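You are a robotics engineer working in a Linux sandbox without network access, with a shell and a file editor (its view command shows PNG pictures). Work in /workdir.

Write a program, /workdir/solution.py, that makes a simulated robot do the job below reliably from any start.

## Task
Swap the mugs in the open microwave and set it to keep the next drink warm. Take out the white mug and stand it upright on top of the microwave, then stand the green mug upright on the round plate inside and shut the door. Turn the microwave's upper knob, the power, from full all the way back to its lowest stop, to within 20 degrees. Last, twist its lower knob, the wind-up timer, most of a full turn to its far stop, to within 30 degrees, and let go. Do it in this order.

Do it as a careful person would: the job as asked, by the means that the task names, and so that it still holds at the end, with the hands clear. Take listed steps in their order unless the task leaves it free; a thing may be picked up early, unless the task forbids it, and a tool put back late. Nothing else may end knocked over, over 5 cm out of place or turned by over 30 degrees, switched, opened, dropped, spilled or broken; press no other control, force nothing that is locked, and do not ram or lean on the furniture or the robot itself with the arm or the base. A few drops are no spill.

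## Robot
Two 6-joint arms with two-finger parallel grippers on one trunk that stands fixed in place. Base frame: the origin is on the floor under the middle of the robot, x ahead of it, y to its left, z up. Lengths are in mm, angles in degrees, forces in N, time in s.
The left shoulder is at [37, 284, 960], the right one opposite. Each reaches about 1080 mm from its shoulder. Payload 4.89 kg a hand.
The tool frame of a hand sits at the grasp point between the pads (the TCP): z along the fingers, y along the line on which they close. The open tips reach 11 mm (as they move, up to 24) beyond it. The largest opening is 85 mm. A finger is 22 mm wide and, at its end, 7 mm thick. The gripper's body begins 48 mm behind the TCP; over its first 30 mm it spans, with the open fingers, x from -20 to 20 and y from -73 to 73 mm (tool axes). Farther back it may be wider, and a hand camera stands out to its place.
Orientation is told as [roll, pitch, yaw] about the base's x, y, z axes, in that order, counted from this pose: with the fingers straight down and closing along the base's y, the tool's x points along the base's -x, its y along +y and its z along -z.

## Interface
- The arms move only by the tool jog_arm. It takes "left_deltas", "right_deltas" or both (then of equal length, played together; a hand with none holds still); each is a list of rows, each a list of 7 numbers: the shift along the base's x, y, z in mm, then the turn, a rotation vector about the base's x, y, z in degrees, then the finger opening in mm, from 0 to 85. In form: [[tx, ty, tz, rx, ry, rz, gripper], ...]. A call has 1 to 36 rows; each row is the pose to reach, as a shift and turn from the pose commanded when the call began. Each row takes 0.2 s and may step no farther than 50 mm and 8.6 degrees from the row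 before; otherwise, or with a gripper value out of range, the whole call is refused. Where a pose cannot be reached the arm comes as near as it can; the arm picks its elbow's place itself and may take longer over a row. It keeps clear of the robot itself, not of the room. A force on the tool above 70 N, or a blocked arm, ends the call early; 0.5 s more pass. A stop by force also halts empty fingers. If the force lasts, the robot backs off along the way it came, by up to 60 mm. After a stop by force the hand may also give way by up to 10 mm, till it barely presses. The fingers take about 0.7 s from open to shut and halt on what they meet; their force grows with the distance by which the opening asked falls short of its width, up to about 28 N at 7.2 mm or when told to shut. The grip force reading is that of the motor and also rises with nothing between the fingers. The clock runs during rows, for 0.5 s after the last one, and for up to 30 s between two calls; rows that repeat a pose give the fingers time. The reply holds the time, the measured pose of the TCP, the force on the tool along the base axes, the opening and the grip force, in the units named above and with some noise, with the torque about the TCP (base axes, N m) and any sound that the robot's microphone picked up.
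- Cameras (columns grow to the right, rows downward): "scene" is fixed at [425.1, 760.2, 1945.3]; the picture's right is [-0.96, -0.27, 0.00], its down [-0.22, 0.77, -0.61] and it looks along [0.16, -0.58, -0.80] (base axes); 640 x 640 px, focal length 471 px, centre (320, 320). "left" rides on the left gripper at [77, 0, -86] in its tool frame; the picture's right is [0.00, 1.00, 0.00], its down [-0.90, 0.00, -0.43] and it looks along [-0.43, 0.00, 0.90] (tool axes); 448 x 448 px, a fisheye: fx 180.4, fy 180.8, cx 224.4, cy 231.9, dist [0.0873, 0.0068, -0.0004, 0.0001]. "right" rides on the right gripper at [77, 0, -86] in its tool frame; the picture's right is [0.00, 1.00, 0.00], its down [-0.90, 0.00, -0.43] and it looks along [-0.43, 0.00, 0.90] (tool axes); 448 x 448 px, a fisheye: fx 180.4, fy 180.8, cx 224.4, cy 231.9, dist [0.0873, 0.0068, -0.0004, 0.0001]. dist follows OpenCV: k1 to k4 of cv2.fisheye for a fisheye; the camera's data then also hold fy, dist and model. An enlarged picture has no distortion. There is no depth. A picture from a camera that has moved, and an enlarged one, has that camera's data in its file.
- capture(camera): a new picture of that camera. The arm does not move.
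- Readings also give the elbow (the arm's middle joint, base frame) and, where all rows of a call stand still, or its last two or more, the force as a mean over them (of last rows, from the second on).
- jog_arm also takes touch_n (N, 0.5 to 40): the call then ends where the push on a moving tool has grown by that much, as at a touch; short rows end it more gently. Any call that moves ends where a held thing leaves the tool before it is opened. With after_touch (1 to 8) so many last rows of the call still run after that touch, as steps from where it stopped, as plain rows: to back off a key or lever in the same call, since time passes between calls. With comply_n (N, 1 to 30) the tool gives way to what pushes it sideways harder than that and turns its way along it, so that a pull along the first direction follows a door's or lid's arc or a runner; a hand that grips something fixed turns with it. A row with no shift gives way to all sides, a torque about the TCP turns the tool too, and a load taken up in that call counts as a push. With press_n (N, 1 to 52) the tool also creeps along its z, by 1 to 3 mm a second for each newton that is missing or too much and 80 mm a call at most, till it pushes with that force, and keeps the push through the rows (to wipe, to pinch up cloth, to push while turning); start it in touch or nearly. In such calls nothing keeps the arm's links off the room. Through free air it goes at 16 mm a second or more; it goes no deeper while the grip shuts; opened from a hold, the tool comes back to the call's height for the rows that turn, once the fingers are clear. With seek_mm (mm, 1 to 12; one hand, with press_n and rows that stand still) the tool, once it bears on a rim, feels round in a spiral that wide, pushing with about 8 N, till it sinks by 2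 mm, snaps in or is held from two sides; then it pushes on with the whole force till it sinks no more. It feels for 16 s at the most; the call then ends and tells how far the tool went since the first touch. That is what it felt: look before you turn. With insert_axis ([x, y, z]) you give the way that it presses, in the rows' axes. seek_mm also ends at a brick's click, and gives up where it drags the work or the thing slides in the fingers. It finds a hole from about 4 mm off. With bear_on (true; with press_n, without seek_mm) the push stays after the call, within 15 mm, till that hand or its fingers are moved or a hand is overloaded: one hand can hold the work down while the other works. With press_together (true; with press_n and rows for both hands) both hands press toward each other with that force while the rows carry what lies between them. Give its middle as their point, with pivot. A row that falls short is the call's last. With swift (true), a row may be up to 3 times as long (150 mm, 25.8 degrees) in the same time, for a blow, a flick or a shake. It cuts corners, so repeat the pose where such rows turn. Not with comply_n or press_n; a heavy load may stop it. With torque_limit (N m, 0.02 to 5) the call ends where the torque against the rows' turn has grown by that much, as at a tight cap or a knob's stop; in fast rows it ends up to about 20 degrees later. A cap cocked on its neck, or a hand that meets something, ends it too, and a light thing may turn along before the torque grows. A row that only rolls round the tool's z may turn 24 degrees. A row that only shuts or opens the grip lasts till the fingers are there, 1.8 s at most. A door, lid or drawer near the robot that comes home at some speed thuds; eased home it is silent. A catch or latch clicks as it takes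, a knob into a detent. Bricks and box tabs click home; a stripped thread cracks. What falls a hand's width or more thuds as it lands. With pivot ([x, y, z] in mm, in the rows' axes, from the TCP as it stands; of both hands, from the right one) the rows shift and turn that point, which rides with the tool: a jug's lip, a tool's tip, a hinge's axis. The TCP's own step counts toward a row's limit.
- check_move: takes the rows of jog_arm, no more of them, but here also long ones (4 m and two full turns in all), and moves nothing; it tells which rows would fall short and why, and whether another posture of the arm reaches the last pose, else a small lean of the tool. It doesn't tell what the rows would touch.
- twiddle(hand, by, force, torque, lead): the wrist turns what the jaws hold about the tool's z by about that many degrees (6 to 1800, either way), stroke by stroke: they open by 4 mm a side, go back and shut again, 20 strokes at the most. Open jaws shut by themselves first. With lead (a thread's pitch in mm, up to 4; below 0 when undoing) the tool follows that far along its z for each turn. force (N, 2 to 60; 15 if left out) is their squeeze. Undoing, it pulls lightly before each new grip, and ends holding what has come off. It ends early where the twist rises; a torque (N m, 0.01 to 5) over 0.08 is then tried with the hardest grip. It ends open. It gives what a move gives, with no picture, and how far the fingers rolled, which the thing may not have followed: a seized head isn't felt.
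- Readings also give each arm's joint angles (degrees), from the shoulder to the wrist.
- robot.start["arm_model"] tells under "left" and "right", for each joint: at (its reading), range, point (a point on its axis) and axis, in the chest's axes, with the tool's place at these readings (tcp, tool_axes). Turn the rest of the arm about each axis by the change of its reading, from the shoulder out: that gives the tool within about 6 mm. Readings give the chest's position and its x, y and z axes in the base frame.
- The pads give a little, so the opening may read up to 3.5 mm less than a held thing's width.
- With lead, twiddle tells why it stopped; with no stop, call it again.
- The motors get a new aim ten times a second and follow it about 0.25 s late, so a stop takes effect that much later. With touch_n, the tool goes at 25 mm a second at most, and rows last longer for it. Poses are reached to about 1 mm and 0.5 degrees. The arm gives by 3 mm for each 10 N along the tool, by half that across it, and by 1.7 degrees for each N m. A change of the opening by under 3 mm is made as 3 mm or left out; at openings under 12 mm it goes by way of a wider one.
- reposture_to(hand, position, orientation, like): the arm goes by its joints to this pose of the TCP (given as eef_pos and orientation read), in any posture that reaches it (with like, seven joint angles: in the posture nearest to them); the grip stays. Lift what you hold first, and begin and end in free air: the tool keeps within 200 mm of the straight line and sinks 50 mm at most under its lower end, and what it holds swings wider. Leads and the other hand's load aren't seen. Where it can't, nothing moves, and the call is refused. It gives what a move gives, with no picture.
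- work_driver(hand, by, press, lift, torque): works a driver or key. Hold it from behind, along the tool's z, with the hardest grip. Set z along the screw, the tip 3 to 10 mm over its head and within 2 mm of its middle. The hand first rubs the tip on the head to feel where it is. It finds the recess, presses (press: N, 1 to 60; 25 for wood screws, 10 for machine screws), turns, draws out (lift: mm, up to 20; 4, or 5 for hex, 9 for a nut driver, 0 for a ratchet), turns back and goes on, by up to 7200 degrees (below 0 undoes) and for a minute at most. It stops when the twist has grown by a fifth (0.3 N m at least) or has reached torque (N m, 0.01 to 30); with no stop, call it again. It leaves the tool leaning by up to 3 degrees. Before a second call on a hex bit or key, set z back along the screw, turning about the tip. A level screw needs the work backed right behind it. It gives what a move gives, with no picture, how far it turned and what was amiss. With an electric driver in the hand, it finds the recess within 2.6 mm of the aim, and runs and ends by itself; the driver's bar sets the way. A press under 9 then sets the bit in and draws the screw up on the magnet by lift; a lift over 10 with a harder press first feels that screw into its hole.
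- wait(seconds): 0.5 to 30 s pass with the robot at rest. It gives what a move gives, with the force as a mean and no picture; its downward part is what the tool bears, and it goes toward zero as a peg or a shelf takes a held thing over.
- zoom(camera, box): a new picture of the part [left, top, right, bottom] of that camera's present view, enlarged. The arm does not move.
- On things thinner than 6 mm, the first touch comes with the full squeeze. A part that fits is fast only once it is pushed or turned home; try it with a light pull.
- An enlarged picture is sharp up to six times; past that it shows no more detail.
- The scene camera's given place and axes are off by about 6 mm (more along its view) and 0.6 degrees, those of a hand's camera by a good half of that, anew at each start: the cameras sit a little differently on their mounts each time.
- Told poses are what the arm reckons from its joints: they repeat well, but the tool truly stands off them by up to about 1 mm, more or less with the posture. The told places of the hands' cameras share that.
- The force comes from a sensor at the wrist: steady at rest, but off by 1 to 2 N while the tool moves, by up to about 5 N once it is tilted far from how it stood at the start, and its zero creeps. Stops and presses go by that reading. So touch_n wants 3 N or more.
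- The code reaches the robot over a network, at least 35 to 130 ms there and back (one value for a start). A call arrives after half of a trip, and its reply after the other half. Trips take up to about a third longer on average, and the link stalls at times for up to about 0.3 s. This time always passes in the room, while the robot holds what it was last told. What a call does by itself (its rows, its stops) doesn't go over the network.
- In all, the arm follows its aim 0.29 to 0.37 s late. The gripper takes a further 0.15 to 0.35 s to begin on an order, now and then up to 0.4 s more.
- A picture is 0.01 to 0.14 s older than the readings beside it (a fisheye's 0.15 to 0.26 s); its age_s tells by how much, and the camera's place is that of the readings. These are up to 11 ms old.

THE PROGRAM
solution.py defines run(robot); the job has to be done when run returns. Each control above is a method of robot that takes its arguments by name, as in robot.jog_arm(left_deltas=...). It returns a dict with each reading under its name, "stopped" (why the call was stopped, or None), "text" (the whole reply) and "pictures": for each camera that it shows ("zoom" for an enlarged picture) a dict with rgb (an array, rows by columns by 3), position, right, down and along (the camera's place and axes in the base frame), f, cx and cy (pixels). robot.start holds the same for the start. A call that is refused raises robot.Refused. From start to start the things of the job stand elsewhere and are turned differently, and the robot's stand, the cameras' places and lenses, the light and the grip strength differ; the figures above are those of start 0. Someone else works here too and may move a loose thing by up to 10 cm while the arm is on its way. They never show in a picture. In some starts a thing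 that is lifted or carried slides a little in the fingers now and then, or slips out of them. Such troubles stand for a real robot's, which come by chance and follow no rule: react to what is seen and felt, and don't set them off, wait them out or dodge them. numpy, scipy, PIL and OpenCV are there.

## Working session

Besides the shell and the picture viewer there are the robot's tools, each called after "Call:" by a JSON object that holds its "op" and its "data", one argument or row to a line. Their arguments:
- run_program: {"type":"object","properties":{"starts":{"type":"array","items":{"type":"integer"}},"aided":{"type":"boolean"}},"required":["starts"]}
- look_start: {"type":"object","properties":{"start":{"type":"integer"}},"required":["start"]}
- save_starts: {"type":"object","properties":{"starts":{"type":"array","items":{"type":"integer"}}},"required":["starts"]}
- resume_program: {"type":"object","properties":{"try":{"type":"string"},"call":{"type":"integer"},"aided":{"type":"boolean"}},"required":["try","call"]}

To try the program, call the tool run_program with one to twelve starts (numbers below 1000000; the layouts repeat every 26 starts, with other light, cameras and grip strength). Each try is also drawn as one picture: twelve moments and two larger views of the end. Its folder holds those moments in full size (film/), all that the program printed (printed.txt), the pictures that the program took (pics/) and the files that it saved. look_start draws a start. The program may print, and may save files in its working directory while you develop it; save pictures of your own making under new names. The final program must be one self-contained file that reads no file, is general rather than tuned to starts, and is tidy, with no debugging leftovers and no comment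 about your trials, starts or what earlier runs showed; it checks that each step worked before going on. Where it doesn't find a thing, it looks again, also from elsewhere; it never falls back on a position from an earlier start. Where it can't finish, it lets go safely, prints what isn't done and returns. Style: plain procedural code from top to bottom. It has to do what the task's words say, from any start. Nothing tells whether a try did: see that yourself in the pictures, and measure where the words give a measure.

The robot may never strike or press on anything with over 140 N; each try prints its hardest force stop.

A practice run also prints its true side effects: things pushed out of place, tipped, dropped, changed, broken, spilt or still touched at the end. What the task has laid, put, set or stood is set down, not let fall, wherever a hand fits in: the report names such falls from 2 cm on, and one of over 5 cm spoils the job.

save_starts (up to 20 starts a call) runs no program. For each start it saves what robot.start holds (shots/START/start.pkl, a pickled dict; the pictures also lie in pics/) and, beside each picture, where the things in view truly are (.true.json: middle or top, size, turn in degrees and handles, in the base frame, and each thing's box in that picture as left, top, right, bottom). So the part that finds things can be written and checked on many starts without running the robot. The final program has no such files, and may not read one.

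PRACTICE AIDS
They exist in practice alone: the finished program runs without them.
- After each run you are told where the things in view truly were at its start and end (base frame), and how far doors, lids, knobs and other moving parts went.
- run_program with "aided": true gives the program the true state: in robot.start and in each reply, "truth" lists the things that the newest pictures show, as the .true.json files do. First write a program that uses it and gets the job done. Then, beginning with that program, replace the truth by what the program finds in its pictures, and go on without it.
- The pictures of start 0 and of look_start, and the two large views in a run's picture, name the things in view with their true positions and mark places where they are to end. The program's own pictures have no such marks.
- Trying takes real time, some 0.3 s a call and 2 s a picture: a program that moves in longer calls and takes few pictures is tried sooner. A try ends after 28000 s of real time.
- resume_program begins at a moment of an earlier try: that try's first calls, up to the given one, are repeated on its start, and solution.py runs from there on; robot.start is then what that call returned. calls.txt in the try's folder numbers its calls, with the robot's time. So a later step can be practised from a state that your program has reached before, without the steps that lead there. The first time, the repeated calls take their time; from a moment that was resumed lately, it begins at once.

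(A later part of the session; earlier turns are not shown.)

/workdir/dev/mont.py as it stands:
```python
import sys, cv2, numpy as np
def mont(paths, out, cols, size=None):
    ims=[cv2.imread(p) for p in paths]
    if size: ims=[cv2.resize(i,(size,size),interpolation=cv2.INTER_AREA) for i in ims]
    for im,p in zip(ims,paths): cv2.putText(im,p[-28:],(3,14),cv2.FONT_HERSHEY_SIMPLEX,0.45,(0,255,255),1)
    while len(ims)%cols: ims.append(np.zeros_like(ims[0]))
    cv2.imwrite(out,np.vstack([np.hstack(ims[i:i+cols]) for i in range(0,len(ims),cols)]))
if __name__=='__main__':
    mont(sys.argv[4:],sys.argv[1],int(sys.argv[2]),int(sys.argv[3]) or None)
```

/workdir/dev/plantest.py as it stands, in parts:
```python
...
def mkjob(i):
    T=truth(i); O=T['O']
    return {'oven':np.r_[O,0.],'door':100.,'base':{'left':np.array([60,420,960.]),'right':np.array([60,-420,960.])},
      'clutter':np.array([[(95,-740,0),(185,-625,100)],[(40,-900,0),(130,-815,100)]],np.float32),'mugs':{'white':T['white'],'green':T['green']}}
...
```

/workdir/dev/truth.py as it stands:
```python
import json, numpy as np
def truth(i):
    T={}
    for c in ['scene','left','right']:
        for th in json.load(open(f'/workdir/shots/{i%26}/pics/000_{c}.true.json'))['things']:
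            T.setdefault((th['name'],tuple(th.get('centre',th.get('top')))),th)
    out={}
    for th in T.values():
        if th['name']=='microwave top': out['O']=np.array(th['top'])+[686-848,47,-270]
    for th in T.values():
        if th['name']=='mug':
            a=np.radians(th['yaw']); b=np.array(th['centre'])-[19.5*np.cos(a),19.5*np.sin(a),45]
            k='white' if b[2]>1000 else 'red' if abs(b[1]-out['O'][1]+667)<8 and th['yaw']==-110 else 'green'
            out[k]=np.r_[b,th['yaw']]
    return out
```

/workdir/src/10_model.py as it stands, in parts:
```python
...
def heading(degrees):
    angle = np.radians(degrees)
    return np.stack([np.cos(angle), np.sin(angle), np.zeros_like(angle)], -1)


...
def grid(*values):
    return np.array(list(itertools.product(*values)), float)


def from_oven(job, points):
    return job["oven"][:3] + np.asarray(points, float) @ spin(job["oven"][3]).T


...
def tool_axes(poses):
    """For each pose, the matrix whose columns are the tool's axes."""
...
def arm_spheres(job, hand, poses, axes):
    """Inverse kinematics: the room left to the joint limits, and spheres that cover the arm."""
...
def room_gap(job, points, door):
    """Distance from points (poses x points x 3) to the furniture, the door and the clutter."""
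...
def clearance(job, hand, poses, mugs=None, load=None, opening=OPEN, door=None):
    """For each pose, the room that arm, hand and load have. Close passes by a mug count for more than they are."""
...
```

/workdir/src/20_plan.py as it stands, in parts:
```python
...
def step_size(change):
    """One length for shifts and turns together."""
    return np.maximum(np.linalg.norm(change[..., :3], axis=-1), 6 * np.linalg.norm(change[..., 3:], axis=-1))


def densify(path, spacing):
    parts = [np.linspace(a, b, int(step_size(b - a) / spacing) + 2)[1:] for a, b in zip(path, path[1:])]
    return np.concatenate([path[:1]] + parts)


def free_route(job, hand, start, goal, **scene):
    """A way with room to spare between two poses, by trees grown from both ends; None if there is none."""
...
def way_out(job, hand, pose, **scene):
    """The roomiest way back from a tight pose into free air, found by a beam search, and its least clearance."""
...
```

```bash
cd /workdir; export OMP_NUM_THREADS=1 OPENBLAS_NUM_THREADS=1; cat > src/25_plan2.py <<'E'
def door_point(job, angle, along, out, height):
    """A point that rides with the door: along it from the hinge and out from its outer face."""
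    return from_oven(job, HINGE + heading(-90 - angle) * along + heading(180 - angle) * out + UP * height)


def tip_poses(points, yaw, pitch):
    """Poses that put the tips of the shut fingers at the points."""
    poses = np.column_stack(np.broadcast_arrays(*points.T, yaw, pitch, 0.0))
    poses[:, :3] -= 24 * tool_axes(poses)[:, :, 2]
    return poses


def plan_swing(job, hand):
    """The arc on which the fingertips push the door nearly shut, with the most room for the arm; None if there is none."""
    angles = np.linspace(job["door"], 6, 16)
    best, best_merit = None, -np.inf
    for along, pitch, follow in grid((130, 170, 210, 250, 280), (85, 70, 55), (0, 0.5, 1)):
        yaws = job["oven"][3] + np.arange(-90, 181, 15.0)[:, None] - follow * angles
        tips = np.tile(door_point(job, angles, along, 12, TOP - 24), (len(yaws), 1))
        arcs = tip_poses(tips, yaws.ravel(), pitch).reshape(len(yaws), -1, 6)
        ahead = np.tile(angles - np.degrees(25 / along), len(yaws))
        room = clearance(job, hand, arcs.reshape(-1, 6), opening=0.0, door=ahead).reshape(len(yaws), -1).min(1)
        slack, centres, radii = arm_spheres(job, hand, arcs.reshape(-1, 6), tool_axes(arcs.reshape(-1, 6)))
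        arm = np.minimum(slack, (room_gap(job, centres, np.tile(angles, len(yaws))) - radii).min(1)).reshape(len(yaws), -1).min(1)
        merit = np.minimum(room, 16) + np.minimum(arm, 40) + 0.04 * along - 0.03 * np.abs(yaws).max(1)
        merit[(room < 8) | (arm < 3)] = -np.inf
        if merit.max() > best_merit:
            best, best_merit = arcs[merit.argmax()], merit.max()
            info = (along, pitch, follow, yaws[merit.argmax(), -1], room[merit.argmax()], arm[merit.argmax()])
    return best, info if best is not None else None
E
cat > dev/t1.py <<'E'
import sys; sys.path.insert(0,'/workdir/dev')
from plantest import *
exec(open('/workdir/src/25_plan2.py').read())
np.set_printoptions(linewidth=200,suppress=True,precision=1)
seen=set()
for i in range(26):
    job=mkjob(i)
    if tuple(job['oven']) in seen: continue
    seen.add(tuple(job['oven']))
    job['mugs']={'white':np.r_[job['oven'][:3]+[90,-47,270],180]}
    for hand in SIDE:
        t=time.time(); arc,info=plan_swing(job,hand)
        kn=[]
        for k in (POWER_KNOB,TIMER_KNOB):
            P=np.concatenate([tip_poses(from_oven(job,[k-[d,0,0]]),0.,0.)+np.arange(-150,151,15)[:,None]*np.eye(6)[5] for d in (12,40)])
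            sl,c,r=arm_spheres(job,hand,P,tool_axes(P))
            kn.append((round(clearance(job,hand,P,opening=25.,door=0.).min()),round(sl.min()),round((room_gap(job,c,0.)-r).min())))
        print(i,job['oven'],hand,np.round(info,1) if info else None,round(time.time()-t,1),kn)
E
python dev/t1.py
```

```text
0 [686. 247. 980.   0.] left [280.   85.    0.  -45.   15.8 102.8] 0.4 [(13, 88, 118), (13, 88, 76)]
0 [686. 247. 980.   0.] right None 0.4 [(13, 88, 128), (13, 88, 68)]
1 [686. 447. 980.   0.] left [280.   85.    0.  -45.   15.8 102.8] 0.4 [(13, 88, 138), (13, 65, 126)]
1 [686. 447. 980.   0.] right None 0.4 [(13, 72, 115), (13, 72, 52)]
4 [536. 297. 980.   0.] left None 0.4 [(13, 88, 103), (13, 79, 62)]
4 [536. 297. 980.   0.] right None 0.4 [(13, 50, 108), (13, 50, 47)]
5 [ 586. -253.  980.    0.] left [250.   55.    0.  -45.   18.1  90.3] 0.4 [(-48, -48, 81), (-48, -48, 39)]
5 [ 586. -253.  980.    0.] right [280.   85.    0.  -45.   15.8 102.8] 0.4 [(-5, -5, 138), (-34, -34, 138)]
7 [736. 497. 980.   0.] left [280.   85.    0.  -45.   15.8 102.8] 0.4 [(13, 88, 138), (13, 72, 138)]
7 [736. 497. 980.   0.] right None 0.4 [(13, 76, 117), (13, 76, 53)]
10 [486. 347. 980.   0.] left None 0.4 [(13, 78, 102), (13, 56, 61)]
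10 [486. 347. 980.   0.] right None 0.4 [(13, 21, 98), (13, 21, 41)]
11 [ 635. -103.  980.    0.] left [250.   55.    0.  -45.   18.1  90.3] 0.4 [(13, 42, 85), (13, 42, 44)]
11 [ 635. -103.  980.    0.] right [280.   85.    0.  -45.   15.8 102.8] 0.4 [(13, 34, 138), (13, 15, 138)]
22 [736. 397. 980.   0.] left [280.   85.    0.  -45.   15.8 102.8] 0.4 [(13, 88, 138), (13, 88, 114)]
22 [736. 397. 980.   0.] right None 0.4 [(13, 88, 121), (13, 88, 59)]
25 [586. 347. 980.   0.] left [250.   85.    0.   30.   14.2  40.3] 0.4 [(13, 88, 123), (13, 69, 81)]
25 [586. 347. 980.   0.] right None 0.4 [(13, 59, 111), (13, 59, 49)]
```

```bash
cd /workdir; export OMP_NUM_THREADS=1 OPENBLAS_NUM_THREADS=1; cat > dev/t1.py <<'E'
import sys; sys.path.insert(0,'/workdir/dev')
from plantest import *
exec(open('/workdir/src/25_plan2.py').read())
np.set_printoptions(linewidth=200,suppress=True,precision=1)
for i in (4,10):
    job=mkjob(i)
    job['mugs']={'white':np.r_[job['oven'][:3]+[90,-47,270],180]}
    for hand in SIDE:
      for ang in np.linspace(100,6,12):
        S=grid((90,130,170,210,250,280,320),np.arange(-180,180,15),(85,70,55,40))
        P=tip_poses(door_point(job,np.full(len(S),ang),S[:,:1],12,TOP-24),S[:,1],S[:,2])
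        room=clearance(job,hand,P,opening=0.,door=ang-np.degrees(25/S[:,0]))
        sl,c,r=arm_spheres(job,hand,P,tool_axes(P)); arm=np.minimum(sl,(room_gap(job,c,ang)-r).min(1))
        m=np.where(room>8,arm,-99); o=np.argsort(-m)[:3]
        print(i,hand,round(ang),(m>10).sum(),[(*S[k].astype(int).tolist(),round(m[k])) for k in o])
E
python dev/t1.py
```

```text
4 left 100 186 [(90, -90, 70, 108), (90, -105, 85, 104), (130, -90, 85, 104)]
4 left 91 70 [(90, 105, 70, 92), (90, 120, 85, 87), (90, 105, 85, 87)]
4 left 83 7 [(170, 105, 70, 59), (210, 105, 70, 55), (90, 120, 85, 44)]
4 left 74 19 [(320, 120, 70, 37), (90, 120, 85, 17), (90, 105, 85, 17)]
4 left 66 71 [(320, 120, 70, 74), (320, 135, 70, 67), (280, 120, 70, 66)]
4 left 57 165 [(320, 135, 70, 92), (280, 105, 85, 65), (280, 120, 85, 64)]
4 left 49 242 [(250, 75, 85, 101), (250, 90, 85, 101), (280, 120, 85, 101)]
4 left 40 283 [(250, -45, 85, 104), (280, -45, 85, 104), (210, -45, 85, 104)]
4 left 32 301 [(90, -30, 70, 109), (130, -30, 70, 109), (90, -45, 70, 108)]
4 left 23 309 [(90, -45, 55, 110), (130, -45, 55, 110), (280, -30, 70, 109)]
4 left 15 314 [(250, 0, 55, 113), (280, 0, 55, 113), (90, -30, 55, 113)]
4 left 6 304 [(170, 0, 55, 115), (250, 0, 55, 115), (280, 0, 55, 115)]
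4 right 100 0 [(90, -180, 85, -99), (90, -180, 70, -99), (90, -180, 55, -99)]
4 right 91 0 [(90, -180, 85, -99), (90, -180, 70, -99), (90, -180, 55, -99)]
4 right 83 0 [(90, -180, 85, -99), (90, -180, 70, -99), (90, -180, 55, -99)]
4 right 74 0 [(90, -180, 85, -99), (90, -180, 70, -99), (90, -180, 55, -99)]
4 right 66 2 [(320, 120, 70, 71), (320, 135, 70, 15), (320, 150, 85, -99)]
4 right 57 11 [(320, 30, 70, 96), (320, 15, 55, 96), (320, 0, 55, 89)]
4 right 49 41 [(320, 0, 55, 102), (320, 15, 70, 99), (320, 15, 55, 98)]
4 right 40 66 [(320, 0, 70, 104), (320, 30, 85, 102), (320, 45, 85, 102)]
4 right 32 87 [(320, -15, 70, 108), (280, -15, 55, 107), (280, 0, 55, 106)]
4 right 23 102 [(280, -15, 55, 114), (280, 0, 55, 110), (250, 0, 55, 110)]
4 right 15 112 [(280, -15, 55, 115), (280, 0, 55, 113), (250, 0, 55, 113)]
4 right 6 109 [(250, 0, 55, 115), (280, 0, 55, 115), (280, -15, 55, 114)]
10 left 100 206 [(90, -75, 70, 106), (90, -90, 85, 104), (130, -75, 85, 104)]
10 left 91 126 [(90, -90, 85, 103), (130, -180, 85, 102), (90, -180, 85, 102)]
10 left 83 10 [(170, 105, 70, 78), (170, 135, 85, 56), (170, 150, 85, 56)]
10 left 74 0 [(90, -180, 85, -99), (90, -180, 70, -99), (90, -180, 55, -99)]
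10 left 66 0 [(90, -180, 85, -99), (90, -180, 70, -99), (90, -180, 55, -99)]
10 left 57 1 [(320, 135, 70, 41), (130, 135, 70, 8), (90, 120, 85, -18)]
10 left 49 40 [(320, 135, 70, 82), (320, 150, 70, 70), (280, 135, 70, 66)]
10 left 40 179 [(280, 135, 85, 82), (280, 120, 85, 81), (280, 150, 85, 80)]
10 left 32 257 [(280, -120, 85, 102), (280, 60, 85, 102), (250, 60, 85, 102)]
10 left 23 278 [(130, -30, 85, 104), (280, -30, 85, 104), (170, -30, 85, 104)]
10 left 15 295 [(320, -15, 70, 109), (90, -15, 70, 109), (320, 0, 70, 108)]
10 left 6 296 [(280, 15, 55, 111), (250, 15, 55, 110), (280, 0, 70, 109)]
10 right 100 0 [(90, -180, 85, -99), (90, -180, 70, -99), (90, -180, 55, -99)]
10 right 91 0 [(90, -180, 85, -99), (90, -180, 70, -99), (90, -180, 55, -99)]
10 right 83 0 [(90, -180, 85, -99), (90, -180, 70, -99), (90, -180, 55, -99)]
10 right 74 0 [(90, -180, 85, -99), (90, -180, 70, -99), (90, -180, 55, -99)]
10 right 66 0 [(90, -180, 85, -99), (90, -180, 70, -99), (90, -180, 55, -99)]
10 right 57 3 [(320, 15, 55, 81), (320, 30, 70, 45), (320, 135, 70, 20)]
10 right 49 15 [(320, 15, 55, 98), (320, 30, 70, 97), (320, 45, 70, 96)]
10 right 40 30 [(320, 15, 70, 101), (320, 15, 55, 100), (320, 30, 70, 98)]
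10 right 32 55 [(280, 0, 55, 106), (320, 0, 70, 105), (320, 15, 55, 103)]
10 right 23 70 [(280, 0, 55, 110), (320, 0, 70, 107), (320, 15, 70, 104)]
10 right 15 85 [(280, 0, 55, 113), (250, 0, 55, 109), (320, 0, 70, 108)]
10 right 6 81 [(280, 0, 55, 115), (280, 15, 55, 111), (250, 15, 55, 111)]
```

```bash
cd /workdir; export OMP_NUM_THREADS=1 OPENBLAS_NUM_THREADS=1; cat > dev/t1.py <<'E'
import sys; sys.path.insert(0,'/workdir/dev')
from plantest import *
exec(open('/workdir/src/25_plan2.py').read())
np.set_printoptions(linewidth=200,suppress=True,precision=1)
for i in (10,):
    job=mkjob(i)
    job['mugs']={'white':np.r_[job['oven'][:3]+[160,-47,270],180]}
    for hand in ['left']:
      for ang in np.linspace(90,45,10):
        S=grid((50,70,90,110,130,170,210,250,280,320),np.arange(-180,180,10),(90,80,70,60,50,40,30))
        P=tip_poses(door_point(job,np.full(len(S),ang),S[:,:1],12,TOP-24),S[:,1],S[:,2])
        sl,c,r=arm_spheres(job,hand,P,tool_axes(P)); g=room_gap(job,c,ang)-r; arm=np.minimum(sl,g.min(1))
        room=clearance(job,hand,P,opening=0.,door=ang-np.degrees(25/S[:,0]))
        o=np.argsort(-arm)[:4]
        print(i,hand,round(ang),(arm>5).sum(),[(*S[k].astype(int).tolist(),round(sl[k]),round(g[k].min()),int(g[k].argmin()),round(room[k])) for k in o])
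E
python dev/t1.py; python dev/mont.py dev/m1.png 3 640 shots/10/pics/000_scene.png shots/10/pics/000_left.png shots/36/pics/000_scene.png
```

```text
10 left 90 1610 [(50, -180, 90, 131, 103, 29, -32), (70, 160, 90, 181, 103, 29, -6), (70, 170, 90, 181, 103, 29, -6), (50, 60, 90, 199, 103, 29, -32)]
10 left 85 1482 [(50, 120, 80, 209, 93, 0, -17), (50, 130, 80, 216, 93, 0, -18), (50, 110, 80, 201, 92, 0, -18), (90, 90, 70, 139, 92, 29, 7)]
10 left 80 1390 [(170, 100, 50, 101, 80, 29, -6), (130, 100, 50, 137, 79, 13, -6), (110, 110, 50, 142, 79, 29, -6), (210, 110, 50, 91, 79, 29, -6)]
10 left 75 1191 [(280, 110, 40, 74, 76, 29, -6), (280, 100, 30, 76, 74, 29, -17), (280, 110, 30, 96, 74, 29, -7), (250, 110, 30, 97, 74, 29, -8)]
10 left 70 641 [(320, 110, 40, 76, 76, 29, -10), (280, 100, 40, 75, 75, 29, -13), (320, 110, 30, 89, 74, 29, -12), (280, 110, 30, 111, 74, 29, -12)]
10 left 65 465 [(320, 120, 40, 99, 76, 29, -5), (280, 110, 40, 115, 76, 29, -13), (320, 110, 40, 103, 76, 29, -13), (250, 110, 30, 110, 74, 29, -17)]
10 left 60 496 [(320, 110, 50, 99, 79, 29, -6), (320, 120, 50, 108, 78, 0, -6), (320, 100, 50, 88, 77, 29, -6), (280, 100, 50, 93, 77, 29, -6)]
10 left 55 589 [(320, 110, 60, 91, 85, 29, 1), (320, 100, 60, 81, 84, 29, 1), (320, 60, 30, 99, 81, 29, -1), (320, 120, 50, 103, 79, 29, -6)]
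10 left 50 723 [(320, 130, 60, 100, 85, 29, 1), (320, 120, 60, 124, 85, 29, 1), (280, 120, 60, 132, 85, 29, 1), (320, 60, 40, 103, 85, 29, -2)]
10 left 45 1332 [(320, 130, 70, 116, 92, 29, 7), (280, 120, 70, 118, 92, 29, 7), (320, 120, 70, 113, 92, 29, 7), (320, 100, 70, 100, 92, 29, 7)]
```

View /workdir/dev/m1.png

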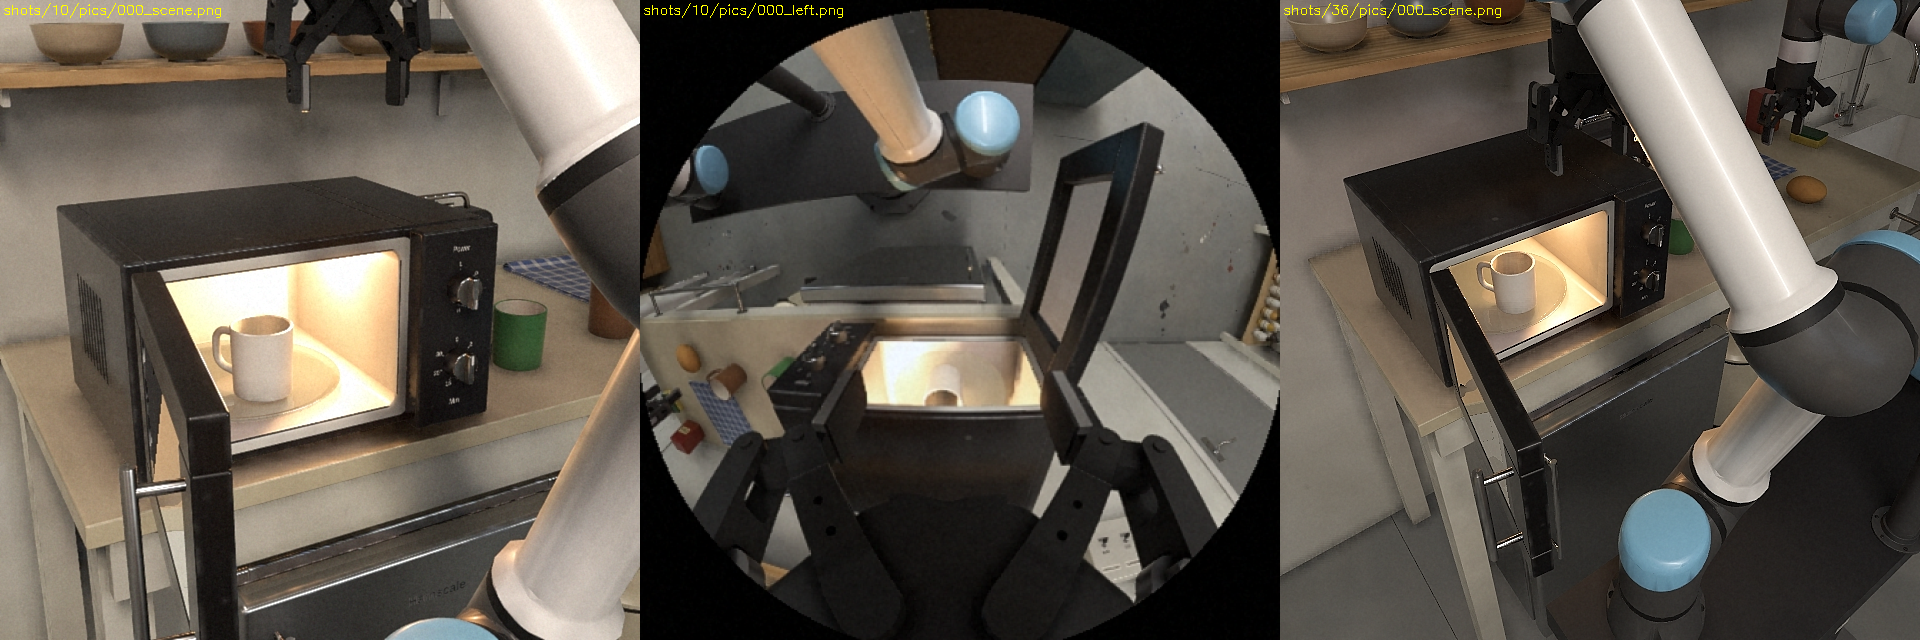

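```bash
cd /workdir; export OMP_NUM_THREADS=1 OPENBLAS_NUM_THREADS=1; cat > src/25_plan2.py <<'E'
def door_point(job, angle, along, out, height):
    """A point that rides with the door: along it from the hinge and out from its outer face."""
    return from_oven(job, HINGE + heading(-90 - angle) * along + heading(180 - angle) * out + UP * height)


def tip_poses(points, yaw, pitch, roll=0.0):
    """Poses that put the tips of the shut fingers at the points."""
    poses = np.column_stack(np.broadcast_arrays(*np.transpose(points), yaw, pitch, roll))
    poses[:, :3] -= 24 * tool_axes(poses)[:, :, 2]
    return poses


def plan_swing(job, hand):
    """An arc on which the fingers, just behind the door's top edge, push it nearly shut; None if there is none."""
    angles = np.linspace(job["door"] + 12, 7, 18)
    yaws = np.arange(-90, 151, 15.0)
    yaw, angle = np.repeat(yaws, len(angles)), np.tile(angles, len(yaws))
    best, best_merit = None, -np.inf
    for along, pitch in grid((170, 210, 250, 280), (85, 75, 65, 55)):
        lean = np.maximum(np.cos(np.radians(180 - angle - yaw)), 0) / np.tan(np.radians(pitch))
        arcs = tip_poses(door_point(job, angle, along, 14 + 30 * lean[:, None], TOP - 22), job["oven"][3] + yaw, pitch)
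        slack, centres, radii = arm_spheres(job, hand, arcs, tool_axes(arcs))
        arm = np.minimum(slack, (room_gap(job, centres, np.minimum(angle, job["door"])) - radii).min(1))
        room = np.minimum(arm, 2 * clearance(job, hand, arcs, opening=0.0, door=0.0)).reshape(len(yaws), -1).min(1)
        merit = np.where(room > 8, np.minimum(room, 45) + 0.04 * along + 0.2 * pitch - 0.03 * np.abs(yaws), -np.inf)
        if merit.max() > best_merit:
            best, best_merit = arcs.reshape(len(yaws), -1, 6)[merit.argmax()], merit.max()
    return best
E
cat > src/30_move.py <<'E'
# ---------------------------------------------------------------- moving

class Trouble(Exception):
    """The job cannot go on."""


def measured(job, hand):
    """The place and the axes of the tool, as last read."""
    turn = Rotation.from_euler("xyz", job["reading"][hand + "_orientation"], degrees=True)
    return np.array(job["reading"][hand + "_eef_pos"]), turn.as_matrix() * [-1, 1, -1]


def jog(robot, job, hand, poses, **limits):
    """Take the hand through the poses, one row each. Returns whether it arrived at the last."""
    for first in range(0, len(poses), 36):
        part = poses[first:first + 36]
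        position, axes = measured(job, hand)
        turns = Rotation.from_matrix(tool_axes(part) @ axes.T).as_rotvec(degrees=True)
        rows = np.c_[part[:, :3] - position, turns, np.full(len(part), job["opening"][hand])]
        job["reading"] = robot.jog_arm(**{hand + "_deltas": rows.tolist()}, **limits)
        position, axes = measured(job, hand)
        passed = densify(np.vstack([job["pose"][hand], part]), 2)
        miss = np.linalg.norm(passed[:, :3] - position, axis=1) + 100 * np.linalg.norm(tool_axes(passed) - axes, axis=(1, 2))
        if job["reading"]["stopped"] or miss[-1] > 15:
            job["pose"][hand] = np.r_[position, passed[miss.argmin(), 3:]]
            return False
        job["pose"][hand] = part[-1]
    return True


def glide(robot, job, hand, stops, pace=38.0, **limits):
    """Move in straight lines from stop to stop, easing in and out of each. The pace is the longest row."""
    stops = densify(np.vstack([job["pose"][hand], stops]), 22 * pace)
    batch = np.empty((0, 6))
    for a, b in zip(stops, stops[1:]):
        share = np.linspace(0, 1, int(1.5 * step_size(b - a) / pace) + 3)[1:, None]
        rows = a + (b - a) * share**2 * (3 - 2 * share)
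        if len(batch) + len(rows) > 36:
            if not jog(robot, job, hand, batch, **limits):
                return False
            batch = batch[:0]
        batch = np.vstack([batch, rows])
    return jog(robot, job, hand, batch, **limits)


def set_fingers(robot, job, hand, opening):
    """Open or shut the fingers where the hand is. Returns the width that they reach."""
    job["opening"][hand] = float(opening)
    job["reading"] = robot.jog_arm(**{hand + "_deltas": [[0, 0, 0, 0, 0, 0, float(opening)]] * 5})
    return job["reading"][hand + "_gripper_width"]


def leave(robot, job, hand):
    """Bring the empty hand out of a tight place."""
    if clearance(job, hand, job["pose"][hand][None], opening=job["opening"][hand])[0] < 22:
        jog(robot, job, hand, way_out(job, hand, job["pose"][hand], opening=job["opening"][hand])[0][1:])


def travel(robot, job, hand, goal):
    """Take the empty hand to a pose by a free route."""
    for _ in range(3):
        leave(robot, job, hand)
        route = free_route(job, hand, job["pose"][hand], goal, opening=job["opening"][hand])
        if route is not None and glide(robot, job, hand, route[1:]):
            return
    raise Trouble(f"the {hand} arm cannot get where it is needed")


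def park(robot, job, hand):
    """Lift the hand away to its own side."""
    side = SIDE[hand]
    travel(robot, job, hand, np.r_[job["base"][hand] + [290, 130 * side, 490], 25 * side, 80, 0])
E
cat > dev/build.py <<'E'
import sys,glob
parts=[open(f).read().strip('\n') for f in sorted(glob.glob('/workdir/src/*.py'))+sys.argv[1:]]
open('/workdir/solution.py','w').write('\n\n\n'.join(parts)+'\n')
E
cat > dev/x_door.py <<'E'
def say(job,hand,tag):
    r=job['reading']
    extra=[l for l in r['text'].split('\n') if not l.startswith(('time','left_','right_','chest','head'))]
    print(tag,r['time'],r[hand+'_eef_pos'],r[hand+'_orientation'],'F',r[hand+'_contact_force'],'M',r[hand+'_moment'],'w',r[hand+'_gripper_width'],r['stopped'],extra)
def run(robot):
    s=robot.start
    top=[t for t in s['truth'] if t['name']=='microwave top'][0]['top']
    job={'oven':np.r_[np.array(top)+[-162,47,-270],0.],'door':100.,'base':{'left':np.array([60,420,960.]),'right':np.array([60,-420,960.])},
      'clutter':np.array([[(0,-900,0),(400,-300,100)]],np.float32),'mugs':{},'reading':s,'opening':{'left':85.,'right':85.},
      'pose':{h:np.r_[s[h+'_eef_pos'],0,90,0] for h in SIDE}}
    print(s['truth'])
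    for h in SIDE: park(robot,job,h); say(job,h,'park')
    hand='left'
    arc=plan_swing(job,hand); print(np.round(arc[[0,-1]]))
    set_fingers(robot,job,hand,0)
    travel(robot,job,hand,arc[0]+[0,0,70,0,0,0]); say(job,hand,'above')
    glide(robot,job,hand,arc[0],20); say(job,hand,'down')
    dense=densify(arc,14)
    for k in range(1,len(dense),8):
        jog(robot,job,hand,dense[k:k+8]); say(job,hand,'arc')
        c=robot.capture(camera='scene') if k%16==1 else None
        if c: print([t for t in c['truth'] if 'door' in t['name']])
    c=robot.capture(camera='scene'); print([t for t in c['truth'] if 'door' in t['name']])
    job['door']=7.
    glide(robot,job,hand,job['pose'][hand]+[-30,0,60,0,0,0],20)
    P=tip_poses(door_point(job,np.zeros(2),270,np.array([[75],[-12]]),TOP-20),0.,35.)
    travel(robot,job,hand,P[0]); say(job,hand,'prelatch')
    robot.capture(camera=hand)
    for k in range(5):
        ok=glide(robot,job,hand,P[1],10,touch_n=[5,10,20,20,20][k]); say(job,hand,'latch')
        c=robot.capture(camera='scene'); print([t for t in c['truth'] if 'door' in t['name']])
        if k==2: break
    glide(robot,job,hand,P[0],20); job['door']=0.
    robot.capture(camera=hand)
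    c=robot.capture(camera='scene'); print(c['truth'])
    park(robot,job,hand)
E
python dev/build.py dev/x_door.py; cat > dev/t1.py <<'E'
import sys; sys.path.insert(0,'/workdir/dev')
from plantest import *
exec(open('/workdir/src/25_plan2.py').read())
np.set_printoptions(linewidth=200,suppress=True,precision=1)
for i in (0,1,4,5,7,10,11,22,25):
    job=mkjob(i)
    job['mugs']={'white':np.r_[job['oven'][:3]+[90,-47,270],180]}
    for hand in SIDE:
        arc=plan_swing(job,hand)
        print(i,hand,None if arc is None else (arc[0],arc[-1]))
E
python dev/t1.py
```

```text
0 left (array([ 397.9,  546.8, 1251.9,    0. ,   85. ,    0. ]), array([ 603.9,  151.8, 1251.9,    0. ,   85. ,    0. ]))
0 right None
1 left (array([ 397.9,  746.8, 1251.9,    0. ,   85. ,    0. ]), array([ 603.9,  351.8, 1251.9,    0. ,   85. ,    0. ]))
1 right None
4 left (array([ 281.5,  584.6, 1251.2,  105. ,   75. ,    0. ]), array([ 458.3,  225.9, 1251.2,  105. ,   75. ,    0. ]))
4 right None
5 left (array([ 287.7,   52.8, 1247.7,  -30. ,   55. ,    0. ]), array([ 494.1, -341.3, 1247.7,  -30. ,   55. ,    0. ]))
5 right (array([ 297.9,   46.8, 1251.9,    0. ,   85. ,    0. ]), array([ 503.9, -348.2, 1251.9,    0. ,   85. ,    0. ]))
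7 left (array([ 447.9,  796.8, 1251.9,    0. ,   85. ,    0. ]), array([ 653.9,  401.8, 1251.9,    0. ,   85. ,    0. ]))
7 right None
10 left (array([ 208.9,  643.8, 1249.8,  135. ,   65. ,    0. ]), array([ 402.2,  246. , 1249.8,  135. ,   65. ,    0. ]))
10 right None
11 left (array([ 371.4,  187.4, 1251.2,    0. ,   75. ,    0. ]), array([ 552.4, -168.4, 1251.2,    0. ,   75. ,    0. ]))
11 right (array([ 346.9,  196.8, 1251.9,    0. ,   85. ,    0. ]), array([ 552.9, -198.2, 1251.9,    0. ,   85. ,    0. ]))
22 left (array([ 447.9,  696.8, 1251.9,    0. ,   85. ,    0. ]), array([ 653.9,  301.8, 1251.9,    0. ,   85. ,    0. ]))
22 right None
25 left (array([ 362.8,  620.6, 1251.9,    0. ,   85. ,    0. ]), array([ 512.4,  321.3, 1251.9,    0. ,   85. ,    0. ]))
25 right None
```

Call:
{"op": "run_program", "data": {
  "starts": [0,10],
  "aided": true
}}

```text
start 0: the program ran to its end; ended at 51 s after 30 calls; force stops 0; side effects: none; picture: runs/009_start0/film.png
truly, at the start (base frame, mm): mug middle [821.0, 254.0, 1077.0], turned 36.0 degrees; microwave top top [848.0, 200.0, 1250.0], turned -90.0 degrees; mug middle [843.0, -288.0, 1025.0], turned 45.0 degrees; microwave door middle [482.0, 444.0, 1121.0], turned to 100.0 degrees (shut 0.0, open 100.0); microwave power dial middle [640.0, 26.0, 1174.0], turned to 180.0 degrees (shut 0.0, open 180.0); microwave timer dial middle [640.0, 26.0, 1077.0], turned to 0.0 degrees (shut 0.0, open 300.0)
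truly, at the end (base frame, mm): mug middle [821.0, 254.0, 1077.0], turned 36.0 degrees; microwave top top [848.0, 200.0, 1250.0], turned -90.0 degrees; mug middle [843.0, -288.0, 1025.0], turned 45.0 degrees; microwave door middle [668.0, 256.0, 1121.0], turned to 0.0 degrees (shut 0.0, open 100.0); microwave power dial middle [640.0, 26.0, 1174.0], turned to 180.0 degrees (shut 0.0, open 180.0); microwave timer dial middle [640.0, 26.0, 1077.0], turned to 0.0 degrees (shut 0.0, open 300.0)
truly, parts that move: microwave door turns from 0 (shut) to 100 (open) degrees: 100 at the start, -0 to 100 on the way, 0 at the end; microwave power dial turns from 0 (shut) to 180 (open) degrees: 180 at the start, 180 to 180 on the way, 180 at the end; microwave timer dial turns from 0 (shut) to 300 (open) degrees: 0 at the start, 0 to 0 on the way, 0 at the end; microwave turntable turns from 0 (shut) to 90 (open) degrees: -0 at the start, -0 to -0 on the way, -0 at the end
n the row's line, as far along as the tool got ["left joints allow a turn about the tool's z of: [180.0, -160.0]", 'heard: click', "stopped in row 4 (left hand): the force on the tool changed by as much as was asked; the commanded pose now lies on the row's line, as far along as the tool got"]
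[{'name': 'microwave door', 'centre': [668.0, 256.0, 1121.0], 'handles': [[616.0, 111.0, 1121.0]], 'moves': 'turns', 'axis': [0.0, 0.0, -1.0], 'pivot': [654.0, 428.0, 1115.0], 'now': -0.0, 'shut_open': [0.0, 100.0]}]
latch 43.5 [628.2, 158.2, 1243.3] [-0.2, -54.8, 0.0] F [-2.3, 1.7, 2.2] M [-0.14, 0.36, -0.26] w 0.0 stopped in row 3 (left hand): the force on the tool changed by as much as was asked; the commanded pose now lies on the row's line, as far along as the tool got ["left joints allow a turn about the tool's z of: [180.0, -160.0]", "stopped in row 3 (left hand): the force on the tool changed by as much as was asked; the commanded pose now lies on the row's line, as far along as the tool got"]
[{'name': 'microwave door', 'centre': [668.0, 256.0, 1121.0], 'handles': [[616.0, 111.0, 1121.0]], 'moves': 'turns', 'axis': [0.0, 0.0, -1.0], 'pivot': [654.0, 428.0, 1115.0], 'now': -0.0, 'shut_open': [0.0, 100.0]}]
[{'name': 'mug', 'centre': [821.0, 254.0, 1077.0], 'size': [117.0, 78.0, 90.0], 'yaw': 36.0, 'tilt': 0, 'foot_top_z': [1032.0, 1122.0], 'handles': [[863.0, 284.0, 1083.0]]}, {'name': 'microwave top', 'top': [848.0, 200.0, 1250.0], 'size': [440.0, 305.0], 'yaw': -90.0}, {'name': 'mug', 'centre': [843.0, -288.0, 1025.0], 'size': [117.0, 78.0, 90.0], 'yaw': 45.0, 'tilt': 0, 'foot_top_z': [980.0, 1070.0], 'handles': [[879.0, -251.0, 1031.0]]}, {'name': 'microwave door', 'centre': [668.0, 256.0, 1121.0], 'handles': [[616.0, 111.0, 1121.0]], 'moves': 'turns', 'axis': [0.0, 0.0, -1.0], 'pivot': [654.0, 428.0, 1115.0], 'now': 0.0, 'shut_open': [0.0, 100.0]}, {'name': 'microwave power dial', 'centre': [640.0, 26.0, 1174.0], 'handles': [[640.0, 26.0, 1174.0]], 'moves': 'turns', 'axis': [1.0, 0.0, 0.0], 'pivot': [654.0, 26.0, 1174.0], 'now': 180.0, 'shut_open': [0.0, 180.0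]}, {'name': 'microwave timer dial', 'centre': [640.0, 26.0, 1077.0], 'handles': [[640.0, 26.0, 1077.0]], 'moves': 'turns', 'axis': [1.0, 0.0, 0.0], 'pivot': [654.0, 26.0, 1077.0], 'now': 0.0, 'shut_open': [0.0, 300.0]}, {'name': 'microwave turntable', 'centre': [834.0, 247.0, 1028.0], 'moves': 'turns', 'axis': [0.0, 0.0, 1.0], 'pivot': [834.0, 247.0, 1020.0], 'now': -0.0, 'shut_open': [0.0, 90.0]}]

start 10: the program crashed; ended at 25 s after 11 calls; force stops 0; side effects: micro door is still touched; picture: runs/009_start10/film.png
truly, at the start (base frame, mm): mug middle [590.0, 348.0, 1077.0], turned 34.0 degrees; microwave top top [648.0, 300.0, 1250.0], turned -90.0 degrees; mug middle [612.0, -83.0, 1025.0], turned 37.0 degrees; microwave plate top [634.0, 348.0, 1032.0], turned -90.0 degrees; microwave door middle [282.0, 544.0, 1121.0], turned to 100.0 degrees (shut 0.0, open 100.0); microwave power dial middle [440.0, 127.0, 1174.0], turned to 180.0 degrees (shut 0.0, open 180.0); microwave timer dial middle [440.0, 127.0, 1077.0], turned to 0.0 degrees (shut 0.0, open 300.0); mug middle [624.0, -337.0, 1025.0], turned -110.0 degrees; bread roll middle [573.0, -510.0, 1007.0]; radio tuning knob middle [911.0, -269.0, 1036.0], turned to 0.0 degrees (shut 0.0, open 270.0); radio volume knob middle [911.0, -222.0, 1036.0], turned to 0.0 degrees (shut 0.0, open 270.0)
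truly, at the end (base frame, mm): mug middle [590.0, 348.0, 1077.0], turned 34.0 degrees; microwave top top [648.0, 300.0, 1250.0], turned -90.0 degrees; mug middle [612.0, -83.0, 1025.0], turned 37.0 degrees; microwave plate top [634.0, 348.0, 1032.0], turned -90.0 degrees; microwave door middle [284.0, 500.0, 1121.0], turned to 85.3 degrees (shut 0.0, open 100.0); microwave power dial middle [440.0, 127.0, 1174.0], turned to 180.0 degrees (shut 0.0, open 180.0); microwave timer dial middle [440.0, 127.0, 1077.0], turned to 0.0 degrees (shut 0.0, open 300.0)
truly, parts that move: microwave door turns from 0 (shut) to 100 (open) degrees: 100 at the start, 85.3 to 100 on the way, 85.3 at the end; microwave power dial turns from 0 (shut) to 180 (open) degrees: 180 at the start, 180 to 180 on the way, 180 at the end; microwave timer dial turns from 0 (shut) to 300 (open) degrees: 0 at the start, 0 to 0 on the way, 0 at the end; radio tuning knob turns from 0 (shut) to 270 (open) degrees: 0 at the start, 0 to 0 on the way, 0 at the end; radio volume knob turns from 0 (shut) to 270 (open) degrees: 0 at the start, 0 to 0 on the way, 0 at the end
0] F [-1.7, 2.4, 0.6] M [-0.31, -0.24, 0.01] w 0.0 None ["left joints allow a turn about the tool's z of: [240.0, -100.0]"]
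[{'name': 'microwave door', 'centre': [282.0, 531.0, 1121.0], 'handles': [[142.0, 598.0, 1121.0]], 'moves': 'turns', 'axis': [0.0, 0.0, -1.0], 'pivot': [454.0, 528.0, 1115.0], 'now': 95.8, 'shut_open': [0.0, 100.0]}]
arc 23.2 [181.1, 519.2, 1250.3] [-0.8, -25.7, 135.2] F [-5.7, 10.9, 0.9] M [-0.34, -0.22, -0.05] w 0.0 stopped in row 8 (left hand): the arm was blocked (upper arm on something outside); the commanded pose is now the measured one ["left joints allow a turn about the tool's z of: [260.0, -90.0]", 'the left upper arm leant on something, up to 74 N', 'hardest press of base, trunk or arm so far: 71 N', 'stops so far: 1', 'stopped in row 8 (left hand): the arm was blocked (upper arm on something outside); the commanded pose is now the measured one']
arc 24.3 [181.5, 518.8, 1250.5] [-1.4, -26.3, 135.0] F [-5.4, 8.6, 1.9] M [-0.37, -0.29, -0.07] w 0.0 stopped in row 3 (left hand): the arm was blocked (upper arm on something outside); the commanded pose is now the measured one ["left joints allow a turn about the tool's z of: [260.0, -90.0]", 'the left upper arm leant on something, up to 68 N', 'hardest press of base, trunk or arm so far: 71 N', 'stops so far: 2', 'stopped in row 3 (left hand): the arm was blocked (upper arm on something outside); the commanded pose is now the measured one']
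[{'name': 'microwave door', 'centre': [284.0, 500.0, 1121.0], 'handles': [[135.0, 540.0, 1121.0]], 'moves': 'turns', 'axis': [0.0, 0.0, -1.0], 'pivot': [454.0, 528.0, 1115.0], 'now': 85.3, 'shut_open': [0.0, 100.0]}]
Traceback (most recent call last):
  File "solution.py", line 546, in run
    jog(robot,job,hand,dense[k:k+8]); say(job,hand,'arc')
    ~~~^^^^^^^^^^^^^^^^^^^^^^^^^^^^^
  File "solution.py", line 472, in jog
    job["reading"] = robot.jog_arm(**{hand + "_deltas": rows.tolist()}, **limits)
                     ~~~~~~~~~~~~~^^^^^^^^^^^^^^^^^^^^^^^^^^^^^^^^^^^^^^^^^^^^^^^
Refused: row 1 steps farther than a row can; nothing moved
```

```bash
cd /workdir; cut -c1-330 runs/009_start0/printed.txt | sed -n 2,40p; echo; cut -c1-330 runs/009_start10/printed.txt | sed -n 2,20p; ls runs/009_start10 runs/009_start10/pics runs/009_start10/film
```

```text
park 3.5 [350.3, 550.4, 1450.0] [-0.3, -9.9, 25.0] F [0.4, 0.1, 0.3] M [-0.02, 0.05, 0.01] w 85.2 None ["left joints allow a turn about the tool's z of: [140.0, -200.0]"]
park 8.0 [350.1, -550.0, 1450.3] [-0.2, -9.9, -24.9] F [-0.4, -0.3, -0.6] M [0.06, -0.08, 0.02] w 85.2 None ["right joints allow a turn about the tool's z of: [200.0, -140.0]"]
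[[ 398.  547. 1252.    0.   85.    0.]
 [ 604.  152. 1252.    0.   85.    0.]]
above 13.2 [397.9, 546.8, 1321.7] [0.1, -5.2, 0.1] F [0.2, 0.2, 0.5] M [-0.02, 0.04, 0.0] w 0.0 None ["left joints allow a turn about the tool's z of: [130.0, -220.0]"]
down 15.3 [398.0, 546.6, 1251.7] [0.0, -4.7, 0.2] F [0.3, -0.3, 0.8] M [0.04, 0.06, 0.02] w 0.0 None ["left joints allow a turn about the tool's z of: [130.0, -220.0]"]
arc 17.7 [374.1, 469.3, 1251.7] [0.2, -5.2, -0.3] F [0.6, 1.0, 0.9] M [-0.13, 0.11, -0.01] w 0.0 None ["left joints allow a turn about the tool's z of: [130.0, -210.0]"]
[{'name': 'microwave door', 'centre': [482.0, 430.0, 1121.0], 'handles': [[342.0, 496.0, 1121.0]], 'moves': 'turns', 'axis': [0.0, 0.0, -1.0], 'pivot': [654.0, 428.0, 1115.0], 'now': 95.5, 'shut_open': [0.0, 100.0]}]
arc 20.1 [375.6, 387.9, 1252.3] [0.1, -4.7, 0.2] F [0.5, 0.4, 0.6] M [-0.07, 0.1, -0.01] w 0.0 None ["left joints allow a turn about the tool's z of: [150.0, -190.0]"]
arc 22.4 [396.3, 311.7, 1251.3] [-0.2, -5.3, -0.3] F [0.4, 0.7, 0.3] M [-0.1, 0.08, -0.01] w 0.0 None ["left joints allow a turn about the tool's z of: [170.0, -180.0]"]
[{'name': 'microwave door', 'centre': [508.0, 336.0, 1121.0], 'handles': [[355.0, 316.0, 1121.0]], 'moves': 'turns', 'axis': [0.0, 0.0, -1.0], 'pivot': [654.0, 428.0, 1115.0], 'now': 62.7, 'shut_open': [0.0, 100.0]}]
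arc 24.9 [440.7, 243.9, 1252.5] [0.0, -5.2, 0.2] F [0.3, 0.6, -0.1] M [-0.09, 0.06, 0.0] w 0.0 None ["left joints allow a turn about the tool's z of: [180.0, -160.0]"]
arc 27.2 [501.5, 192.2, 1252.1] [-0.1, -4.7, 0.2] F [0.0, 0.6, 0.2] M [-0.11, 0.02, -0.01] w 0.0 None ["left joints allow a turn about the tool's z of: [180.0, -160.0]"]
[{'name': 'microwave door', 'centre': [581.0, 271.0, 1121.0], 'handles': [[464.0, 171.0, 1121.0]], 'moves': 'turns', 'axis': [0.0, 0.0, -1.0], 'pivot': [654.0, 428.0, 1115.0], 'now': 29.7, 'shut_open': [0.0, 100.0]}]
arc 29.6 [574.4, 158.5, 1251.8] [0.1, -5.1, -0.3] F [0.4, 0.1, 0.5] M [-0.02, 0.08, 0.0] w 0.0 None ["left joints allow a turn about the tool's z of: [180.0, -160.0]"]
arc 30.9 [604.3, 152.1, 1251.3] [0.0, -5.1, 0.2] F [0.0, 0.4, 0.5] M [-0.06, 0.02, -0.01] w 0.0 None ["left joints allow a turn about the tool's z of: [190.0, -160.0]"]
[{'name': 'microwave door', 'centre': [646.0, 255.0, 1121.0], 'handles': [[577.0, 118.0, 1121.0]], 'moves': 'turns', 'axis': [0.0, 0.0, -1.0], 'pivot': [654.0, 428.0, 1115.0], 'now': 7.2, 'shut_open': [0.0, 100.0]}]
[{'name': 'microwave door', 'centre': [646.0, 255.0, 1121.0], 'handles': [[577.0, 118.0, 1121.0]], 'moves': 'turns', 'axis': [0.0, 0.0, -1.0], 'pivot': [654.0, 428.0, 1115.0], 'now': 7.2, 'shut_open': [0.0, 100.0]}]
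prelatch 36.6 [559.6, 158.2, 1244.4] [0.1, -54.8, 0.0] F [1.1, 1.6, 2.6] M [-0.1, 0.39, -0.2] w 0.0 None ["left joints allow a turn about the tool's z of: [180.0, -160.0]"]
latch 40.4 [617.9, 157.5, 1244.2] [0.3, -55.2, -0.3] F [-1.8, 1.3, 0.9] M [-0.03, 0.35, -0.16] w 0.0 stopped in row 11 (left hand): the force on the tool changed by as much as was asked; the commanded pose now lies on the row's line, as far along as the tool got ["left joints allow a turn about the tool's z of: [180.0, -160.0]",
[{'name': 'microwave door', 'centre': [662.0, 255.0, 1121.0], 'handles': [[604.0, 112.0, 1121.0]], 'moves': 'turns', 'axis': [0.0, 0.0, -1.0], 'pivot': [654.0, 428.0, 1115.0], 'now': 2.2, 'shut_open': [0.0, 100.0]}]
latch 42.0 [628.2, 158.2, 1242.8] [-0.4, -55.0, 0.3] F [-1.1, 1.4, 3.3] M [-0.09, 0.38, -0.19] w 0.0 stopped in row 4 (left hand): the force on the tool changed by as much as was asked; the commanded pose now lies on the row's line, as far along as the tool got ["left joints allow a turn about the tool's z of: [180.0, -160.0]", 
[{'name': 'microwave door', 'centre': [668.0, 256.0, 1121.0], 'handles': [[616.0, 111.0, 1121.0]], 'moves': 'turns', 'axis': [0.0, 0.0, -1.0], 'pivot': [654.0, 428.0, 1115.0], 'now': -0.0, 'shut_open': [0.0, 100.0]}]
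latch 43.5 [628.2, 158.2, 1243.3] [-0.2, -54.8, 0.0] F [-2.3, 1.7, 2.2] M [-0.14, 0.36, -0.26] w 0.0 stopped in row 3 (left hand): the force on the tool changed by as much as was asked; the commanded pose now lies on the row's line, as far along as the tool got ["left joints allow a turn about the tool's z of: [180.0, -160.0]", 
[{'name': 'microwave door', 'centre': [668.0, 256.0, 1121.0], 'handles': [[616.0, 111.0, 1121.0]], 'moves': 'turns', 'axis': [0.0, 0.0, -1.0], 'pivot': [654.0, 428.0, 1115.0], 'now': -0.0, 'shut_open': [0.0, 100.0]}]
[{'name': 'mug', 'centre': [821.0, 254.0, 1077.0], 'size': [117.0, 78.0, 90.0], 'yaw': 36.0, 'tilt': 0, 'foot_top_z': [1032.0, 1122.0], 'handles': [[863.0, 284.0, 1083.0]]}, {'name': 'microwave top', 'top': [848.0, 200.0, 1250.0], 'size': [440.0, 305.0], 'yaw': -90.0}, {'name': 'mug', 'centre': [843.0, -288.0, 1025.0], 'size': [

park 2.6 [349.8, 550.3, 1450.0] [0.0, -10.1, 24.9] F [0.5, -0.7, -0.5] M [0.13, 0.06, 0.01] w 85.1 None ["left joints allow a turn about the tool's z of: [140.0, -200.0]"]
park 6.8 [350.1, -550.3, 1450.1] [0.1, -10.1, -24.9] F [0.5, 0.8, -0.1] M [-0.11, 0.07, 0.0] w 85.1 None ["right joints allow a turn about the tool's z of: [200.0, -140.0]"]
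[[ 209.  644. 1250.  135.   65.    0.]
 [ 402.  246. 1250.  135.   65.    0.]]
above 16.2 [209.3, 643.5, 1319.7] [0.2, -24.8, 135.0] F [-1.5, 2.3, 1.0] M [-0.32, -0.24, 0.03] w 0.0 None ["left joints allow a turn about the tool's z of: [240.0, -100.0]"]
down 18.4 [208.4, 644.4, 1250.1] [-0.3, -25.0, 135.3] F [-1.5, 1.9, 1.2] M [-0.27, -0.25, 0.02] w 0.0 None ["left joints allow a turn about the tool's z of: [240.0, -100.0]"]
arc 20.8 [184.9, 570.4, 1249.3] [0.1, -24.9, 135.0] F [-1.7, 2.4, 0.6] M [-0.31, -0.24, 0.01] w 0.0 None ["left joints allow a turn about the tool's z of: [240.0, -100.0]"]
[{'name': 'microwave door', 'centre': [282.0, 531.0, 1121.0], 'handles': [[142.0, 598.0, 1121.0]], 'moves': 'turns', 'axis': [0.0, 0.0, -1.0], 'pivot': [454.0, 528.0, 1115.0], 'now': 95.8, 'shut_open': [0.0, 100.0]}]
arc 23.2 [181.1, 519.2, 1250.3] [-0.8, -25.7, 135.2] F [-5.7, 10.9, 0.9] M [-0.34, -0.22, -0.05] w 0.0 stopped in row 8 (left hand): the arm was blocked (upper arm on something outside); the commanded pose is now the measured one ["left joints allow a turn about the tool's z of: [260.0, -90.0]", 'the left upper arm leant on some
arc 24.3 [181.5, 518.8, 1250.5] [-1.4, -26.3, 135.0] F [-5.4, 8.6, 1.9] M [-0.37, -0.29, -0.07] w 0.0 stopped in row 3 (left hand): the arm was blocked (upper arm on something outside); the commanded pose is now the measured one ["left joints allow a turn about the tool's z of: [260.0, -90.0]", 'the left upper arm leant on somet
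[{'name': 'microwave door', 'centre': [284.0, 500.0, 1121.0], 'handles': [[135.0, 540.0, 1121.0]], 'moves': 'turns', 'axis': [0.0, 0.0, -1.0], 'pivot': [454.0, 528.0, 1115.0], 'now': 85.3, 'shut_open': [0.0, 100.0]}]
Traceback (most recent call last):
  File "solution.py", line 546, in run
    jog(robot,job,hand,dense[k:k+8]); say(job,hand,'arc')
    ~~~^^^^^^^^^^^^^^^^^^^^^^^^^^^^^
runs/009_start10:
calls.txt
film
film.png
pics
printed.txt
solution.py

runs/009_start10/film:
00_0s.png
01_0s.png
02_7s.png
03_7s.png
04_16s.png
05_16s.png
06_21s.png
07_21s.png
08_24s.png
09_24s.png
10_25s.png
11_25s.png

runs/009_start10/pics:
000_left.json
000_left.png
000_right.json
000_right.png
000_scene.json
000_scene.png
009_scene.json
009_scene.png
012_scene.json
012_scene.png
```

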